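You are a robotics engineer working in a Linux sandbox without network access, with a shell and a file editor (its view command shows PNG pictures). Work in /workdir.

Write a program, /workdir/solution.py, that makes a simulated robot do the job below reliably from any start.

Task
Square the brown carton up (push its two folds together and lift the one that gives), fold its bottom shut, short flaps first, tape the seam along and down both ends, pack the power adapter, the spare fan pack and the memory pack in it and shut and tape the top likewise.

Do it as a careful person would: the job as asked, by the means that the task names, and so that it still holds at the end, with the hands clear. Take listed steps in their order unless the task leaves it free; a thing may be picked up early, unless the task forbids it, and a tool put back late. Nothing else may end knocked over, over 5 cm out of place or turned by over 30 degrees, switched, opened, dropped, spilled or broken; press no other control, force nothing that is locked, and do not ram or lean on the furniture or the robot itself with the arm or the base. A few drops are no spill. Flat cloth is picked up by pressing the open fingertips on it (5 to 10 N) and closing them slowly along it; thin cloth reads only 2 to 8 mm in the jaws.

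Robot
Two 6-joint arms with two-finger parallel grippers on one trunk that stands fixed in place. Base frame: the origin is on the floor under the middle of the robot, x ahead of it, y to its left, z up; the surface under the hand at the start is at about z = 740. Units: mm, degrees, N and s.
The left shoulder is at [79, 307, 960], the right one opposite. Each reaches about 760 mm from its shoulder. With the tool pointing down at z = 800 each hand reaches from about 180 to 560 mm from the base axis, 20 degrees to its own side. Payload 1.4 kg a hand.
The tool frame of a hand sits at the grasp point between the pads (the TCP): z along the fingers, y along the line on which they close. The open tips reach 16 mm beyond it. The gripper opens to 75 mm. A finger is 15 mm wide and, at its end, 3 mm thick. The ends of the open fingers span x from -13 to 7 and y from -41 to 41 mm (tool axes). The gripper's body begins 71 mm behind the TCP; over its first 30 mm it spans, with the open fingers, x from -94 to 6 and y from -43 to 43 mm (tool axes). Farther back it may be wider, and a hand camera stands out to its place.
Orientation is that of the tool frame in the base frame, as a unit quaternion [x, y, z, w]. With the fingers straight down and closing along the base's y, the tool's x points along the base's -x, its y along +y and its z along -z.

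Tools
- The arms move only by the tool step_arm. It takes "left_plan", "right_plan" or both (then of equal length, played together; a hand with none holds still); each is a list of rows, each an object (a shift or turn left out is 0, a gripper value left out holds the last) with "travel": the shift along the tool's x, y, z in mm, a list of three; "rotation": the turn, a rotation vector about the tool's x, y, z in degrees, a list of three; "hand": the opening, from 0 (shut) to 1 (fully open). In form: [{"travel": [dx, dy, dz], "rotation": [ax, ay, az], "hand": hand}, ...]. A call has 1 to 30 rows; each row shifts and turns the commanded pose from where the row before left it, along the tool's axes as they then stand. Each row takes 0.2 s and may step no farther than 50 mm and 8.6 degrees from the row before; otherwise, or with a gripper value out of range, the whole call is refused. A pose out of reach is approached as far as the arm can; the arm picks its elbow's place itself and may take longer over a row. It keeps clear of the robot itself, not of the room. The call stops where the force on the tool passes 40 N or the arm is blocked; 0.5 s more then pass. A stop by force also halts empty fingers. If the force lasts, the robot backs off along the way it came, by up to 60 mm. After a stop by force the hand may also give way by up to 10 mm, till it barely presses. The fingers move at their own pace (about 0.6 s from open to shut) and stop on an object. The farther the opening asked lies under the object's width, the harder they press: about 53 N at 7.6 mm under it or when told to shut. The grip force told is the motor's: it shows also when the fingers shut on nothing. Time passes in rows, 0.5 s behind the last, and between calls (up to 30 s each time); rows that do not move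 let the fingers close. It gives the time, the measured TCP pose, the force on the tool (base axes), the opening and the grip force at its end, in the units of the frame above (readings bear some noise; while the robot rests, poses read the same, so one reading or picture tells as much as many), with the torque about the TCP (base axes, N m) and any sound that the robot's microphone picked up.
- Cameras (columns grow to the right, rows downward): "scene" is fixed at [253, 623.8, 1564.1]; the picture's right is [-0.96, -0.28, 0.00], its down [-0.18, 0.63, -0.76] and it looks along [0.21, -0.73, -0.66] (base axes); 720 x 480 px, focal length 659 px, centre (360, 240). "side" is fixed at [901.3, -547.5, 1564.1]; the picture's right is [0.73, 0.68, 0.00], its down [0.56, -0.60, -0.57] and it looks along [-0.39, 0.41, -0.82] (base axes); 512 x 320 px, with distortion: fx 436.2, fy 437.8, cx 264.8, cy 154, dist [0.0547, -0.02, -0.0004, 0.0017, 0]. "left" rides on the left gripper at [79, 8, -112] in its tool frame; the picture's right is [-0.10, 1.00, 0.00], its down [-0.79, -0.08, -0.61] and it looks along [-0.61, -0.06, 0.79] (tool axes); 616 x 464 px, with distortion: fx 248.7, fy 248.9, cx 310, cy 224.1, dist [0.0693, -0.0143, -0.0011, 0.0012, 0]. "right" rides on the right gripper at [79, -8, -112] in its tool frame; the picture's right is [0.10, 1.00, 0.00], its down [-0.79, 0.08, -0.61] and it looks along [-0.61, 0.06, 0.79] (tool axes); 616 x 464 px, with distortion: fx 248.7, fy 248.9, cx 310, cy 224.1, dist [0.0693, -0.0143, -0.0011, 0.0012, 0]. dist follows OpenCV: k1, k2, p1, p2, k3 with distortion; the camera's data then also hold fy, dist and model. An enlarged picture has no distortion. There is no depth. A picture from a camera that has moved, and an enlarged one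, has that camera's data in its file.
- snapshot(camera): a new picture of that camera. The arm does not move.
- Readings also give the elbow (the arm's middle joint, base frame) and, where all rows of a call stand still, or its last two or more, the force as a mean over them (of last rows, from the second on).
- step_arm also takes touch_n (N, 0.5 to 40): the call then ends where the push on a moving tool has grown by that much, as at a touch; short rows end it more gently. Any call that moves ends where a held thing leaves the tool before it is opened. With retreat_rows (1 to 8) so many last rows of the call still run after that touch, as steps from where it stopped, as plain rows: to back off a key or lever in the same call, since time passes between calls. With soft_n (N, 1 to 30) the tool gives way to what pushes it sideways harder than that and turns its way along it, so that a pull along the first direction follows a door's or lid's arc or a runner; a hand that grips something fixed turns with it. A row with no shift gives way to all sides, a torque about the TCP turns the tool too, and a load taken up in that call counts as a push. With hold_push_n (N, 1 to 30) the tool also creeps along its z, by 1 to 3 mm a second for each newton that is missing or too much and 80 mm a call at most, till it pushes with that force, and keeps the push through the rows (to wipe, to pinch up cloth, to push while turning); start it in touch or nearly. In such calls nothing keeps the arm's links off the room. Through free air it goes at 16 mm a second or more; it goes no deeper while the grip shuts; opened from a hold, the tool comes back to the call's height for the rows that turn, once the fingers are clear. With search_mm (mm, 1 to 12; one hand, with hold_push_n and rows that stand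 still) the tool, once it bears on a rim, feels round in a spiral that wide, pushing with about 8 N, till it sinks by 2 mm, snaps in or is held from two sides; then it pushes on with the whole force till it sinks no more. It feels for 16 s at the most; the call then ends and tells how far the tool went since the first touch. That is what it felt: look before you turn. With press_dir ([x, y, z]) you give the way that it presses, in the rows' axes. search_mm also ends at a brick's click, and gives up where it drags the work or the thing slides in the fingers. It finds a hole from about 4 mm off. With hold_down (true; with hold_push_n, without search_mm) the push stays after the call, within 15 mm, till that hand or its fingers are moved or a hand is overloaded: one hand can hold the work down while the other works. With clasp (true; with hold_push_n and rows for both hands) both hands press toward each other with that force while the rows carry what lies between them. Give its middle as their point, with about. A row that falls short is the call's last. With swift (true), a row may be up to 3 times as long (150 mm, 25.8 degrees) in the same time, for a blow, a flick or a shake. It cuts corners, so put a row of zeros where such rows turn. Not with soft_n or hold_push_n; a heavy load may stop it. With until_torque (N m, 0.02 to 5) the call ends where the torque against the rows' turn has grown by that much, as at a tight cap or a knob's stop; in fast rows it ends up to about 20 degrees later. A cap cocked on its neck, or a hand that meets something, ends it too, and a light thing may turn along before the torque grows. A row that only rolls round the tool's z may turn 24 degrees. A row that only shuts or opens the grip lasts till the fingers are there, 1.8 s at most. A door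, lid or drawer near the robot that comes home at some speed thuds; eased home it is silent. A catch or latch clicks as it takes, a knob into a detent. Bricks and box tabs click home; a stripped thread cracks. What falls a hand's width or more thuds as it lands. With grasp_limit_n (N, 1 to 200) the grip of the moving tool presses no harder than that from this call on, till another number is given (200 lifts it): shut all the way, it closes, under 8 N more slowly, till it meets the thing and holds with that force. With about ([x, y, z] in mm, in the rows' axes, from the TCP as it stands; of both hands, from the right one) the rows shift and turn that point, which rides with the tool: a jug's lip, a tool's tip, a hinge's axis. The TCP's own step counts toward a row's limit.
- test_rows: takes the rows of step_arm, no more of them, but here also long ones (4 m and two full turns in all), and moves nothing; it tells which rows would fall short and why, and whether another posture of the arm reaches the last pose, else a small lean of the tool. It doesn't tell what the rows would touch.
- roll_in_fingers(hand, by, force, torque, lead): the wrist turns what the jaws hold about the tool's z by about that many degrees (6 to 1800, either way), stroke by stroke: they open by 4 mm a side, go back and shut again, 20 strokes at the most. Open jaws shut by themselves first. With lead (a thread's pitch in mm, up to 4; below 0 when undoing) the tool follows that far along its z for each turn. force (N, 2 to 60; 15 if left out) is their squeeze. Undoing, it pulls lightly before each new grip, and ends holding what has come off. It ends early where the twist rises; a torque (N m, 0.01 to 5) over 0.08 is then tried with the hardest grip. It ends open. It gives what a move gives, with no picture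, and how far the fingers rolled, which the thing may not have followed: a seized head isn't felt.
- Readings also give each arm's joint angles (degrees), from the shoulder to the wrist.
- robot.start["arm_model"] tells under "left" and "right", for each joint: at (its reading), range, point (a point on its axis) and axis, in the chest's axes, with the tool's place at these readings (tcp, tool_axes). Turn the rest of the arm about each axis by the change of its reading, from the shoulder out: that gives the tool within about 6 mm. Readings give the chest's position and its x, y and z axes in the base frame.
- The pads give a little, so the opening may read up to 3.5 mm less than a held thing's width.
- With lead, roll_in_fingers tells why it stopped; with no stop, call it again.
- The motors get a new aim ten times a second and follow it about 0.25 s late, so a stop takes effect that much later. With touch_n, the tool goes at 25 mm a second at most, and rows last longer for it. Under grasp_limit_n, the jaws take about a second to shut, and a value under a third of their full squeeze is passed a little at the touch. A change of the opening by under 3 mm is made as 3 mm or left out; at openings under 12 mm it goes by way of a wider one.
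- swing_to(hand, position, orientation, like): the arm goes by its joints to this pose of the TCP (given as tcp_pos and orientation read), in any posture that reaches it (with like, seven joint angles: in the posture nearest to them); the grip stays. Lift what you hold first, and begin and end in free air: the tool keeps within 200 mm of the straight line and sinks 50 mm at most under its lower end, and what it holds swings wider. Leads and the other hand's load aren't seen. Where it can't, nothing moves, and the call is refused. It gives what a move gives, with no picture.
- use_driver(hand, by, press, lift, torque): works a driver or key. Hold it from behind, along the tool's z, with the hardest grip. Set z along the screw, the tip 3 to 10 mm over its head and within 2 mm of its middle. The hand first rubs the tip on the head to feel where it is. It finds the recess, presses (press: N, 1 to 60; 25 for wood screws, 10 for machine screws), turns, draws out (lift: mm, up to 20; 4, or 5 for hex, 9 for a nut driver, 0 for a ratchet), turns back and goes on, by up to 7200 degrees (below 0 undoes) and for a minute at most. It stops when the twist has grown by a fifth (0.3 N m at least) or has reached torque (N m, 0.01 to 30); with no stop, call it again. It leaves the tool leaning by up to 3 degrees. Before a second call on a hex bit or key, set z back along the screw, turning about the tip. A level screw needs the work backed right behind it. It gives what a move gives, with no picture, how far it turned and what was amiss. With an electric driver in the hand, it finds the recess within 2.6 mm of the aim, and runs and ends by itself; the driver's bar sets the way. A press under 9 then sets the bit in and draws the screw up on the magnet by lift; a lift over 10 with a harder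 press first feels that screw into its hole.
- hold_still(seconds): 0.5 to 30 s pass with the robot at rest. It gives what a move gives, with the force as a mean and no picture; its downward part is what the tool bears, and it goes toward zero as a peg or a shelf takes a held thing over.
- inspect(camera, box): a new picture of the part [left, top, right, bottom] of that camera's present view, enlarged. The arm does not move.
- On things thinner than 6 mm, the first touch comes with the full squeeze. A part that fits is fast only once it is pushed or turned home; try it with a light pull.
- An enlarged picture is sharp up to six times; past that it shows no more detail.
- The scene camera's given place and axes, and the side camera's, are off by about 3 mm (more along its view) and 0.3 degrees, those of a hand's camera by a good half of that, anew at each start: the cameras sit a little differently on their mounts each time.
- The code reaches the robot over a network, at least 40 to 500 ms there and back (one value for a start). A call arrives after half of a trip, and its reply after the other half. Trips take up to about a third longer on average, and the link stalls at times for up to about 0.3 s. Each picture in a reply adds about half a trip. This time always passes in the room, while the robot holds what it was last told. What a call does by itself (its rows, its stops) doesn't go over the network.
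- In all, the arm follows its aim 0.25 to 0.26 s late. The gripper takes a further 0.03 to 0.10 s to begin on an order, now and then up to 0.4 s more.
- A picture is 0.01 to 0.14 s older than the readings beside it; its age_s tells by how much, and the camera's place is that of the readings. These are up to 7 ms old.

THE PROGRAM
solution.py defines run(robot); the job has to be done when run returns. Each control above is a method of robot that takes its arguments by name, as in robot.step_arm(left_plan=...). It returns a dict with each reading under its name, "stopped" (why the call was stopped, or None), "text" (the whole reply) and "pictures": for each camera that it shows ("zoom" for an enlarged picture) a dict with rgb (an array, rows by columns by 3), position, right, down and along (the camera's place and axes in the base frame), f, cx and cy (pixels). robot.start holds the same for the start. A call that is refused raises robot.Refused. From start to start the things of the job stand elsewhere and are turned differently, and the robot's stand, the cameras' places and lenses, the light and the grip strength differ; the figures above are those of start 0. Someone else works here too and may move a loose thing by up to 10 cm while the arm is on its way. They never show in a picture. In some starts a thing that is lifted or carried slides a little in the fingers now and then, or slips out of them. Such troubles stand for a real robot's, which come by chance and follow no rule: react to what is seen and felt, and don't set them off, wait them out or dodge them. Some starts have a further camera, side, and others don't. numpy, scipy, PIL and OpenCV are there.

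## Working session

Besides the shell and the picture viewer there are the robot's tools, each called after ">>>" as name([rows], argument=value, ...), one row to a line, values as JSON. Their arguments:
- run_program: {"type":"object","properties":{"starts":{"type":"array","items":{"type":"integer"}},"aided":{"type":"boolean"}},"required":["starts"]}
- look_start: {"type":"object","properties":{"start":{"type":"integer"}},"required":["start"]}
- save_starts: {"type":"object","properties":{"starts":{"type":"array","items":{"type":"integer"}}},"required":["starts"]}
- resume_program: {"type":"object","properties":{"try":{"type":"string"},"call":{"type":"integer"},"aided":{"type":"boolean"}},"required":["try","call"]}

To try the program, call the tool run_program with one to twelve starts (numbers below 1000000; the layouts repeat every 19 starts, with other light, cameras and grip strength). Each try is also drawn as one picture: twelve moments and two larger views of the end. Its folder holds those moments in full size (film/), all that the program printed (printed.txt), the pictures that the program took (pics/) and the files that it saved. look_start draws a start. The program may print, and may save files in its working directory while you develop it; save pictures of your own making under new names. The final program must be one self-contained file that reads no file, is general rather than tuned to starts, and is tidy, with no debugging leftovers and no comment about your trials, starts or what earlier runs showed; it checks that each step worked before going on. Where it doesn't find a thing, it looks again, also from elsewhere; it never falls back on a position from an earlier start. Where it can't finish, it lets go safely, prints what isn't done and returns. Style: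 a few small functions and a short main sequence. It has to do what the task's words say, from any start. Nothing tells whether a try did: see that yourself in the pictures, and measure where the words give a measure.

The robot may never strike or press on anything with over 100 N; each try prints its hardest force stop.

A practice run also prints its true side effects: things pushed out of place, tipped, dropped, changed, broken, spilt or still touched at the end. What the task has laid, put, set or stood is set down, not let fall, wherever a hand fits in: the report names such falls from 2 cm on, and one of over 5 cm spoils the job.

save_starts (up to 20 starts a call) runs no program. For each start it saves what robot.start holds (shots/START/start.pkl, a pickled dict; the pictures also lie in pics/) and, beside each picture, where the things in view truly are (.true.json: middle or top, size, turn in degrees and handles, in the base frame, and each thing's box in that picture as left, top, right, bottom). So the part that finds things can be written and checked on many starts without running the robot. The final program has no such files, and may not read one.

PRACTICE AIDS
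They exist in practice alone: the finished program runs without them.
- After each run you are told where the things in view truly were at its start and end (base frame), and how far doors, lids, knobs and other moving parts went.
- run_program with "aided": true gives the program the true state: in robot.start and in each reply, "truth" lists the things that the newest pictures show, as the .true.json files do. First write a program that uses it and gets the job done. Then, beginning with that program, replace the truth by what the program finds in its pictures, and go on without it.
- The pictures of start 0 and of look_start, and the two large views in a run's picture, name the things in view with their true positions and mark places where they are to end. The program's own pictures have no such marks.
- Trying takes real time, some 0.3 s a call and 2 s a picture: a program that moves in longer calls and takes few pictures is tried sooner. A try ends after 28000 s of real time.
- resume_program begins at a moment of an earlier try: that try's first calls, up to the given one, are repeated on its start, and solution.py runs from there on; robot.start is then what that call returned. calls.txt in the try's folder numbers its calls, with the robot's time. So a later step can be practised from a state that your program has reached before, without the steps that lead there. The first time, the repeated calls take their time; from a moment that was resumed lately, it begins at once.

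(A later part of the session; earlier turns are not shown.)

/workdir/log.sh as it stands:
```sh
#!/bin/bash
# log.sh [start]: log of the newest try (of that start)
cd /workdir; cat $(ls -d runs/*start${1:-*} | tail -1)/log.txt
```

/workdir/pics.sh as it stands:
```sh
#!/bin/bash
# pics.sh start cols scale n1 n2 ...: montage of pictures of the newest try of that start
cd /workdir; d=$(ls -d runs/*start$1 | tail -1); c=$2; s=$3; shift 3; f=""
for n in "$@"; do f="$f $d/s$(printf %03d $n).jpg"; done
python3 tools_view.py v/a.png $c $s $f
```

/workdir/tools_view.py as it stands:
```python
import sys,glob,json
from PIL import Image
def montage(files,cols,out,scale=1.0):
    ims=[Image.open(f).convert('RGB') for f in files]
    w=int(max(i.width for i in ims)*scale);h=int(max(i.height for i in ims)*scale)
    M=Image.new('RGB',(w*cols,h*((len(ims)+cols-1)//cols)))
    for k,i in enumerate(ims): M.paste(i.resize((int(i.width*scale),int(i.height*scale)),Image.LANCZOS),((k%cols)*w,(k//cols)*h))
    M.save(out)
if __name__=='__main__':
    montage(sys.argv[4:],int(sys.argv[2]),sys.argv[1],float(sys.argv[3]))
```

```bash
cd /workdir; ./log.sh 15 | cut -c1-170 | sed 's/true \[/T[/; s/  */ /g' | head -140
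```

```text
 see1 [0] scene carton 0.99/214 doubt 2.2 at [ 375. -204. 753.] y90 err [-1. 6.1 1.3 -0.2 -0. 0. ] T[88. 0. -0. 0. 0. nan -0. 0. 0.] est [88. 0. 0. 0.
 see2 [3] scene board 0.93/162 doubt 5.4 at [405.0, -204.0, 744.0] tilt 0 err [0.3 7. 3.9] 0.3
 see3 [3] scene fan pack NO
 see4 [3] scene power adapter NO
 see5 [3] scene memory pack NO
 see6 [3] scene tape gun 0.78/43 doubt 20.5 at [402.0, -512.0, 777.0] tilt 0 err [-0.9 26.1 0. ] -27.4
 see7 [5] right carton 0.99/189 doubt 1.3 at [ 375. -204. 753.] y90 err [-2.7 4.4 1.8 -0.1 -0.1 0.2] T[88. nan -0. 0. 0. nan -0. 0. 0.] est [87. 0. 0. 0.
 see8 [5] right board 0.94/134 doubt 4.4 at [405.0, -204.0, 744.0] tilt 0 err [-1.8 3.3 3.9] 0.3
 see9 [7] right carton 1.00/206 doubt 1.6 at [ 375. -204. 753.] y90 err [-1.3 4.1 1.9 -0.1 -0.2 0.1] T[88. 0. -0. 0. 0. 0. nan 0. 0.] est [88. 0. 1. -0.
 see10 [7] right board 0.98/169 doubt 4.8 at [405.0, -204.0, 744.0] tilt 0 err [-0.4 3.7 3.8] 0.3
 see11 [9] right carton 0.98/184 doubt 1.7 at [ 375. -204. 753.] y90 err [-1. 3.9 2. -0.1 -0.2 0.1] T[88. 0. -0. 0. 0. nan -0. 0. 0.] est [88. 0. 1. -0
 see12 [9] right board 0.93/175 doubt 4.1 at [405.0, -204.0, 744.0] tilt 0 err [-0.2 3.6 3.8] 0.3
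 see13 [12] right carton 0.99/163 doubt 1.2 at [ 375. -204. 753.] y90 err [-1. 3.7 2.1 -0.2 -0.1 0.1] T[88. 0. -0. 0. 0. nan -0. 0. 0.] est [87. 0. 1. -
 see14 [12] right board 0.94/151 doubt 3.9 at [405.0, -204.0, 744.0] tilt 0 err [0. 3.9 3.8] 0.3
 see15 [14] right tape gun 0.80/173 doubt 1.3 at [402.0, -512.0, 777.0] tilt 0 err [-1. 1.4 0.6] 0.4
 see16 [17] left carton 1.00/184 doubt 1.2 at [ 375. -204. 753.] y90 err [-0.9 2.5 2.1 -0.2 -0.1 0.1] T[88. 0. -0. 0. 0. 0. nan 0. nan] est [87. 0. 1. -0
 see17 [17] left board 0.93/138 doubt 3.5 at [405.0, -204.0, 744.0] tilt 0 err [0.7 2.1 3.7] 0.2
 see18 [19] left carton 0.99/149 doubt 2.1 at [ 375. -204. 753.] y90 err [-0.2 2.4 2. -0.1 -0.1 0.1] T[88. 0. -0. 0. 0. 0. nan 0. nan] est [87. 0. 1. -0
 see19 [19] left board 0.99/157 doubt 4.2 at [405.0, -204.0, 744.0] tilt 0 err [0.9 2. 3.7] 0.2
 see20 [21] left carton 1.00/170 doubt 1.9 at [ 375. -204. 753.] y90 err [-0.2 2. 2. -0.1 -0.2 0.1] T[88. 0. -0. 0. 0. 0. nan 0. nan] est [87. 0. 1. -0
 see21 [21] left board 0.81/123 doubt 4.0 at [405.0, -204.0, 744.0] tilt 0 err [0.6 1.6 3.7] 0.2
 see22 [23] left carton 0.99/170 doubt 1.2 at [ 375. -204. 753.] y90 err [-0.2 1.9 2. -0.1 -0.2 0.1] T[88. 0. -0. 0. 0. 0. nan 0. 0.] est [87. 1. 1. -0
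 see23 [23] left board 0.94/134 doubt 3.3 at [405.0, -204.0, 744.0] tilt 0 err [0.9 1.1 3.7] 0.2
 see24 [25] left fan pack 0.98/54 doubt 1.9 at [302.0, 67.0, 761.0] tilt 0 err [-2. 5.7 -0. ] -0.2
 see25 [27] left power adapter NO
 see26 [29] left power adapter NO
 see27 [30] scene power adapter NO
 see28 [33] left power adapter NO
 see29 [35] left power adapter 0.95/41 doubt 3.1 at [526.0, 106.0, 763.0] tilt 0 err [ 1.3 1. -0. ] -1.9
 see30 [36] scene power adapter NO
 see31 [38] left power adapter NO
 see32 [40] left power adapter NO
 see33 [41] scene power adapter NO
 see34 [43] left power adapter 1.00/37 doubt 2.9 at [526.0, 106.0, 763.0] tilt 0 err [ 0.4 2.2 -0. ] -1.7
 see35 [45] left memory pack NO
 see36 [47] left memory pack NO
 see37 [48] scene memory pack NO
 see38 [51] left memory pack NO
 see39 [53] left memory pack 0.83/48 doubt 2.9 at [420.0, 240.0, 757.0] tilt 14 err [2.2 0.7 0.9] 1.3
CHECKPOINT surveyed 54 t 113.5
 [55] l [206. -78. 3.] F[ 0. -0. -0.] w0 | [ 375. -204. 753.] y90 t0 88 0 -0 0 0 0 nan 0 nan
 [56] r [-206. -78. 4.] F[0. 0. 0.] w0 | [ 375. -204. 753.] y90 t0 88 0 -0 0 0 0 -0 nan 0
 see40 [57] left carton 0.93/129 doubt 3.3 at [ 375. -204. 753.] y90 err [ 0.6 -2.1 2.1 -0.1 -0.1 0.3] T[88. 0. -0. 0. 0. 0. -0. nan 0.] est [87. 1. 1. -0
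 see41 [58] right carton 0.98/126 doubt 2.2 at [ 375. -204. 753.] y90 err [-0.5 -1.3 2.1 -0.1 -0.1 -0.1] T[88. 0. -0. 0. 0. 0. -0. nan 0.] est [87. 1. 1. -
 [59] l [191. 0. -0.] F[ 4. -3. 2.] w0 r [-189. 5. 8.] F[-1. -0. -0.] w0 | [ 375. -205. 753.] y90 t0 88 0 -0 0 0 0 -0 0 nan
 [60] l [191. 2. -0.] F[ 5. -14. 0.] w0 r [-189. 6. 8.] F[-3. 2. 1.] w0 | [ 375. -204. 753.] y90 t0 88 0 -0 0 0 0 -0 0 nan
 [61] l [190. 1. 1.] F[ 8. -13. 0.] w0 r [-187. 6. 10.] F[-8. 0. 2.] w0 | [ 375. -204. 753.] y90 t0 88 0 -0 0 0 0 -0 0 nan
 [62] l [189. 0. -0.] F[ 11. -13. -1.] w0 r [-186. 6. 10.] F[-10. 0. 0.] w0 | [ 374. -204. 756.] y90 t1 88 0 -0 0 0 0 -0 0 nan
 [63] l [189. -0. -1.] F[ 12. -13. -1.] w0 r [-184. 5. 10.] F[-14. 0. 1.] w0 | [ 374. -204. 758.] y90 t2 88 0 -0 0 0 0 -0 0 nan
 [64] l [189. 0. 0.] F[ 11. -14. 1.] w0 r [-184. 4. 9.] F[-14. 0. 1.] w0 | [ 373. -203. 766.] y89 t4 88 0 -0 0 0 0 -0 0 nan
 [65] l [189. 0. -0.] F[ 8. -14. 0.] w0 r [-185. 7. 10.] F[-10. 1. -1.] w0 | [ 375. -201. 776.] y90 t7 88 0 -0 0 0 0 -0 0 nan
 [66] l [191. 1. -1.] F[ 4. -13. 0.] w0 r [-184. 5. 9.] F[-8. 2. 1.] w0 | [ 375. -200. 786.] y90 t10 88 0 -0 0 0 0 -0 0 nan
 [67] l [191. -0. -1.] F[ 1. -14. 0.] w0 r [-185. 4. 9.] F[-8. 0. 1.] w0 | [ 379. -196. 800.] y91 t15 88 0 -0 0 0 0 -0 0 0
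 [68] l [191. -0. -1.] F[ -0. -13. -0.] w0 r [-184. 4. 8.] F[-12. 1. 0.] w0 | [ 380. -191. 815.] y92 t20 88 0 -0 0 0 0 -0 0 0
 [69] l [192. -1. -0.] F[ -1. -16. 0.] w0 r [-182. 5. 8.] F[-18. 1. 1.] w0 | [ 383. -185. 828.] y92 t24 88 0 -0 0 0 0 -0 0 0
 [70] l [191. 1. -0.] F[ -0. -16. -1.] w0 r [-181. 1. 8.] F[-23. 0. 2.] w0 | [ 379. -178. 835.] y91 t26 86 0 -0 -0 0 0 -0 0 0
 [71] l [108. 79. 1.] F[ 7. -14. 0.] w0 r [-100. -61. 8.] F[-4. -0. 1.] w0 | [ 377. -117. 827.] y90 t1 -12 0 -0 -0 0 0 -0 1 0
 [72] r [-98. -57. 8.] F[-4. -4. 1.] w0 | [ 376. -117. 827.] y90 t1 -14 0 -0 -0 0 0 -0 1 0
 [73] l [204. -2. 5.] F[-0. 0. -1.] w0 | [ 375. -101. 825.] y90 t0 -11 0 -0 0 0 0 -0 nan 0
 [74] l [ 500. -145. 85.] F[-0. -0. -0.] w0 | [ 375. -101. 825.] y90 t0 -11 0 -0 0 0 nan -0 1 0
 [75] r [-100. -35. 9.] F[-2. -1. 1.] w0 | [373. -66. 822.] y89 t0 -21 2 -0 0 0 nan -0 1 0
 [76] r [-100. -35. 9.] F[-1. -1. 1.] w0 | [373. -66. 822.] y89 t0 -21 2 -0 0 0 nan -0 1 0
 [77] r [-186. -103. 9.] F[ 0. 1. -0.] w0 | [ 374. -130. 813.] y91 t0 35 nan -0 0 0 nan -0 1 0
 [78] l [ 78. -190. 62.] F[-1. -0. -1.] w0 | [ 374. -130. 813.] y91 t0 35 1 -0 nan 0 0 -0 nan 0
 see42 [79] left carton 0.99/133 doubt 4.9 at [ 374. -130. 813.] y91 err [-2.8 -1.1 4.3 0.1 0. 0.1] T[35. 1. -0. nan 0. 0. -0. nan 0.] est [33. 0. 0. 0
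 [80] l [ 33. -202. 112.] F[-4. -2. -1.] w0 | [ 374. -130. 813.] y91 t0 35 1 -0 0 0 nan -0 nan 0
 see43 [81] left carton 0.98/84 doubt 3.7 at [ 374. -130. 813.] y91 err [ 0.2 -1.1 2.3 0.1 0. 0.1] T[35. 1. -0. 0. 0. nan -0. nan 0.] est [34. 0. 0. 0.
 see44 [82] scene carton 0.94/108 doubt 2.4 at [ 374. -130. 813.] y91 err [ 0.5 -0.7 1.8 -0. 0. -0.2] T[35. 1. -0. 0. 0. nan -0. nan 0.] est [35. 1. 0. -
 [83] l [ 98. -219. 78.] F[-3. -1. -1.] w0 | [ 374. -130. 813.] y91 t0 35 1 -0 nan 0 0 -0 nan 0
 see45 [84] left carton 0.99/86 doubt 2.0 at [ 374. -130. 813.] y91 err [ 0.5 -0.5 1.6 0. 0. -0.2] T[35. 1. -0. nan 0. 0. -0. nan 0.] est [35. 1. 0. -0.
 [85] r [ -79. -183. 59.] F[ 0. -1. -0.] w0 | [ 374. -130. 813.] y91 t0 35 1 -0 0 0 0 -0 nan 0
 see46 [86] right carton 0.91/117 doubt 2.7 at [ 374. -130. 813.] y91 err [ 0.2 1.4 0.8 -0. -0. -0.3] T[35. 1. -0. 0. 0. 0. -0. nan 0.] est [35. 1. 1. -
 [87] r [-186. -86. 9.] F[ 0. -1. -0.] w0 | [ 374. -130. 813.] y91 t0 35 1 -0 nan 0 0 -0 nan 0
 see47 [88] right carton 0.76/96 doubt 3.5 at [ 374. -130. 813.] y91 err [ 0.8 -1.4 0.6 -0. 0. -0.3] T[35. 1. -0. nan 0. 0. -0. nan 0.] est [35. 1. 0. -0
 see48 [89] scene carton 0.97/116 doubt 2.2 at [ 374. -130. 813.] y91 err [ 0.6 -0.7 0.7 -0. 0.1 -0.3] T[35. 1. -0. nan 0. 0. -0. nan 0.] est [35. 1. 0. -
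 [90] r [-185. -42. 5.] F[-0. -1. -0.] w0 | [ 374. -130. 813.] y91 t0 35 1 -0 0 0 nan -0 nan 0
 [92] r [-90. -21. 9.] F[ -8. -15. 0.] w0 | [373. -22. 804.] y91 t0 -45 8 -0 0 -4 nan -0 1 0
 [93] r [-90. -21. 9.] F[ -8. -14. 1.] w0 | [373. -22. 804.] y91 t0 -45 8 -0 0 -4 nan -0 1 0
 [94] r [-207. -87. 1.] F[0. 0. 0.] w0 | [371. -69. 827.] y89 t0 2 1 -0 0 -1 1 -0 nan -0
 [95] l [ -1. -178. 88.] F[3. 1. 1.] w0 | [371. -69. 827.] y89 t0 2 1 -0 0 -1 1 -0 nan -0
 see49 [96] left carton 0.81/134 doubt 3.9 at [371. -69. 827.] y89 err [ 3.6 -2.7 -0.5 0. 0. -0.2] T[ 2. 1. -0. 0. -1. 1. -0. nan -0.] est [ 2. 0. -0. 0. -
 [97] l [ 84. -196. 72.] F[-1. -1. -1.] w0 | [371. -69. 827.] y89 t0 2 1 -0 0 -1 1 -0 nan -0
 see50 [98] left carton 0.90/138 doubt 2.3 at [371. -69. 827.] y89 err [ 3.4 -1.7 -0.8 -0. 0.1 -0. ] T[ 2. 1. -0. 0. -1. 1. -0. nan -0.] est [ 2. -0. -0. -0. -
 [99] r [ -82. -177. 56.] F[-1. 0. -1.] w0 | [371. -69. 827.] y89 t0 2 1 -0 0 -1 1 -0 nan -0
 see51 [100] right carton 0.91/118 doubt 4.4 at [371. -69. 827.] y89 err [ 3.2 0.7 -0.4 0.1 0.1 0.1] T[ 2. 1. -0. 0. -1. 1. -0. nan -0.] est [ 1. -0. -0. -0.
 [101] r [ -61. -162. 145.] F[ 1. -0. -1.] w0 | [371. -69. 827.] y89 t0 2 1 -0 0 -1 1 -0 nan -0
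 see52 [102] right carton 0.93/141 doubt 2.5 at [371. -69. 827.] y89 err [ 2.9 0.4 -0.3 0.1 0.2 0.1] T[ 2. 1. -0. 0. -1. 1. -0. nan -0.] est [ 2. 0. -0. -0.
CHECKPOINT square 102 t 202.0
 [103] r [-330. -148. 76.] F[-1. -0. -2.] w0 | [371. -69. 827.] y89 t0 2 1 -0 0 -1 1 -0 nan -0
 [104] l [ 51. -96. 130.] F[-0. 0. -1.] w60 | [371. -68. 827.] y89 t0 2 1 -0 1 1 1 nan 1 -0
 see53 [105] left carton 0.94/179 doubt 3.6 at [371. -68. 827.] y89 err [ 0.7 -0.5 0. 0. 0. -0.2] T[ 2. 1. -0. 1. 1. 1. nan 1. -0.] est [ 2. 0. -0. -1. 
 see54 [106] scene carton 0.97/72 doubt 2.6 at [371. -69. 827.] y89 err [ 0.9 -0.2 0.1 -0. -0. -0.1] T[ 2. 1. -0. 1. 1. 1. nan 1. -0.] est [ 2. 0. -0. -0. 
 [107] l [ 3. -79. 85.] F[1. 0. 0.] w60 | [371. -69. 827.] y89 t0 2 1 -0 1 1 1 -0 1 -0
 [108] l [ 3. -81. 89.] F[-0. 2. 0.] w24 | [373. -69. 829.] y89 t2 2 1 -0 1 -1 1 -0 1 -0
 [109] l [ 1. -90. 90.] F[ 0. 0. -0.] w3 | [373. -70. 829.] y89 t3 3 1 -0 1 -14 1 -0 4 -0
 [110] l [ 0. -80. 92.] F[-1. 2. -1.] w3 | [344. -62. 909.] y90 t20 3 1 -0 1 -0 1 -0 1 -0
 [111] l [-16. -80. 95.] F[ 4. 2. -3.] w3 | [ 389. -109. 898.] y120 t3 16 1 -0 1 -1 1 -0 1 -0
 [112] l [-21. -76. 95.] F[ 0. -1. 4.] w3 | [ 393. -109. 870.] y121 t0 18 1 -0 1 1 1 -0 1 -0
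 [113] l [-20. -75. 91.] F[-1. 0. 1.] w40 | [ 393. -109. 869.] y121 t0 18 1 -0 1 1 1 -0 1 -0
 [114] l [ 33. -75. 144.] F[-2. -1. 1.] w40 | [ 393. -109. 869.] y121 t0 18 1 -0 1 1 1 nan 1 -0
 [115] l [102. 23. 205.] F[ 2. 1. -2.] w40 | [ 393. -109. 869.] y121 t0 18 1 -0 1 1 1 -0 1 nan
 see55 [116] left carton 0.78/100 doubt 4.4 at [ 393. -109. 869.] y121 err [ 10.5 -23.5 -0.1 0.1 0.2 -0.3] T[18. 1. -0. 1. 1. 1. -0. 1. nan] est [ 2. 1
 [117] l [165. -17. 188.] F[-1. -1. 0.] w40 | [ 393. -109. 869.] y121 t0 18 1 -0 1 1 1 -0 1 nan
 see56 [118] left carton NO
 see57 [119] scene carton NO
 [120] l [180. 41. 202.] F[-0. 0. -0.] w40 | [ 393. -109. 869.] y121 t0 18 1 -0 1 1 1 -0 nan nan
 see58 [121] left carton NO
 [122] l [198. -49. 217.] F[-0. 1. -0.] w40 | [ 393. -109. 869.] y121 t0 18 1 -0 1 1 1 -0 nan nan
 see59 [123] left carton 0.72/122 doubt 4.5 at [ 393. -109. 869.] y121 err [-6.1 8. 0.1 -0.1 0.3 0.2] T[18. 1. -0. 1. 1. 1. -0. nan nan] est [ 4. 1. -0. 
 see60 [124] scene carton 0.77/62 doubt 4.3 at [ 393. -109. 869.] y121 err [-5.5 10.2 0.3 0.1 0.2 0.1] T[18. 1. -0. 1. 1. 1. -0. nan nan] est [ 4. 1. -0. 
 [126] l [298. 11. 185.] F[-2. -0. -0.] w40 | [ 393. -109. 869.] y121 t0 18 1 -0 1 1 1 -0 1 nan
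 see61 [127] left carton 0.79/142 doubt 4.4 at [ 393. -109. 869.] y121 err [ 20.2 -26.4 -0.1 0.1 0.3 -0.1] T[18. 1. -0. 1. 1. 1. -0. 1. nan] est [ 6. 1
 [128] l [282. -73. 174.] F[ 1. 2. -1.] w40 | [ 393. -109. 869.] y121 t0 18 1 -0 1 1 1 -0 1 nan
 see62 [129] left carton NO
 see63 [130] scene carton NO
 [131] l [224. -22. 294.] F[ 0. 0. -3.] w40 | [ 393. -109. 869.] y121 t0 18 1 -0 1 1 nan -0 1 nan
 see64 [132] left carton NO
Traceback (most recent call last):
 File "solution.py", line 1227, in run
 stand_up(cell); checkpoint(cell, 'standing')
 ~~~~~~~~^^^^^^
 File "solution.py", line 1104, in stand_up
 find(arm, carton, 380, (0.6, -0.6, -1))
 ~~~~^^^^^^^^^^^^^^^^^^^^^^^^^^^^^^^^^^^
 File "solution.py", line 909, in find
 raise Trouble(f'the {thing.name} is not found')
<run_path>.Trouble: the carton is not found
```

```bash
cd /workdir && ./pics.sh 15 3 0.7 3 25 26 28 31 35 && ./log.sh 18 | grep -v see | cut -c1-170 | sed 's/  */ /g; s/| \[.*\] y/| y/' | cut -c1-105 | sed -n '4,40p'
```

```text
 [40] l [187. 2. 1.] F[ 1. -0. 1.] w0 r [-196. 4. -0.] F[-1. -1. -1.] w0 | y90 t0 88 0 -0 0 0 0 -0 nan 0
 [41] l [188. 4. 1.] F[ 4. -11. -1.] w0 r [-189. 5. 1.] F[-4. -1. -2.] w0 | y90 t0 88 0 -0 0 0 0 -0 nan 0
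 [42] l [187. 3. 2.] F[ 6. -12. -0.] w0 r [-186. 5. 2.] F[-8. 1. -1.] w0 | y90 t0 88 0 -0 0 0 0 -0 nan 0
 [43] l [186. 2. 1.] F[ 10. -11. 1.] w0 r [-184. 4. 3.] F[-10. 1. -0.] w0 | y90 t1 88 0 -0 0 0 0 -0 nan 0
 [44] l [185. 2. 3.] F[ 11. -12. -1.] w0 r [-182. 4. 2.] F[-13. -1. 2.] w0 | y89 t2 88 0 -0 0 0 0 -0 nan 
 [45] l [186. 1. 2.] F[ 9. -12. 1.] w0 r [-182. 5. 3.] F[-12. 1. 3.] w0 | y89 t4 88 0 -0 0 0 0 -0 nan 0
 [46] l [187. 2. 2.] F[ 6. -10. 1.] w0 r [-183. 4. 2.] F[-9. 1. -2.] w0 | y89 t7 88 0 -0 0 0 0 -0 nan 0
 [47] l [188. 2. 2.] F[ 3. -11. 2.] w0 r [-184. 5. 1.] F[-7. 0. -0.] w0 | y90 t10 88 0 -0 0 0 0 -0 nan 0
 [48] l [189. 2. 1.] F[ -1. -10. -1.] w0 r [-184. 4. 1.] F[-6. 1. -2.] w0 | y91 t15 88 0 -0 0 0 0 -0 0 0
 [49] l [189. 2. 2.] F[ -0. -11. 0.] w0 r [-182. 6. -0.] F[-10. 2. -0.] w0 | y91 t20 88 0 -0 0 0 0 -0 0 0
 [50] l [189. 3. 0.] F[ -2. -13. 0.] w0 r [-181. 3. 1.] F[-16. 0. -0.] w0 | y92 t23 88 0 -0 0 0 0 -0 0 0
 [51] l [189. 2. 1.] F[ -1. -16. -0.] w0 r [-179. 5. -1.] F[-20. 1. 0.] w0 | y92 t27 88 0 -0 0 0 0 -0 0 0
 [52] l [105. 79. 0.] F[ 7. -12. 0.] w0 r [-104. -60. 5.] F[-3. 0. 2.] w0 | y92 t1 -10 0 -0 0 0 0 -0 0 0
 [53] r [-104. -59. 4.] F[-4. -4. -1.] w0 | y91 t1 -10 0 -0 0 0 0 -0 0 0
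 [54] l [203. 0. -2.] F[-0. 0. -2.] w0 | y92 t0 -11 0 -0 0 0 0 -0 nan 0
 [55] l [ 480. -145. 124.] F[ 0. -0. -1.] w0 | y92 t0 -11 0 -0 0 0 nan -0 0 0
 [56] r [-98. -36. 8.] F[-2. -0. 1.] w0 | y91 t0 -24 3 -0 0 0 nan -0 0 0
 [57] r [-99. -36. 8.] F[-2. -1. 1.] w0 | y91 t0 -24 3 -0 0 0 nan -0 0 0
 [58] r [-186. -99. 10.] F[ 0. 0. -3.] w0 | y92 t0 32 nan -0 0 0 nan -0 0 0
 [59] l [ 78. -189. 58.] F[-1. 0. -0.] w0 | y92 t0 32 1 -0 nan 0 0 -0 nan 0
 [61] l [ 64. -161. 147.] F[-1. -1. -0.] w0 | y92 t0 32 1 -0 0 0 nan -0 nan 0
 [63] r [ -79. -181. 59.] F[ 0. -0. -1.] w0 | y92 t0 32 1 -0 0 0 0 -0 nan 0
 [65] r [-108. -162. 116.] F[-0. -1. -1.] w0 | y92 t0 32 1 -0 0 0 0 -0 nan 0
 [67] r [-188. -87. 3.] F[ 0. 1. -2.] w0 | y92 t0 32 1 -0 0 0 nan -0 nan 0
 [69] r [-183. -44. 1.] F[-0. -1. 0.] w0 | y92 t0 32 1 -0 0 0 nan -0 nan 0
 [70] right hand out of reach, approached as far as the arm can: row 27 (row 27: the arm would meet the o
 [70] r [-83. -31. 6.] F[-4. -6. 5.] w0 | y93 t1 -45 3 -0 0 -1 nan -0 1 0
Traceback (most recent call last):
 File "solution.py", line 1226, in run
 square(cell); checkpoint(cell, 'square')
 ~~~~~~^^^^^^
 File "solution.py", line 1065, in square
 overbend(right, wall, start, furthest)
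 ~~~~~~~~^^^^^^^^^^^^^^^^^^^^^^^^^^^^^^
 File "solution.py", line 1045, in overbend
 arm.move(*[at_right_fold(arm, wall, a, (0, 1, -4 * (a > 100))) for a in way], step=10)
 ~~~~~~~~^^^^^^^^^^^^^^^^^^^^^^^^^^^^^^^^^^^^^^^^^^^^^^^^^^^^^^^^^^^^^^^^^^^^^^^^^^^^^^
```

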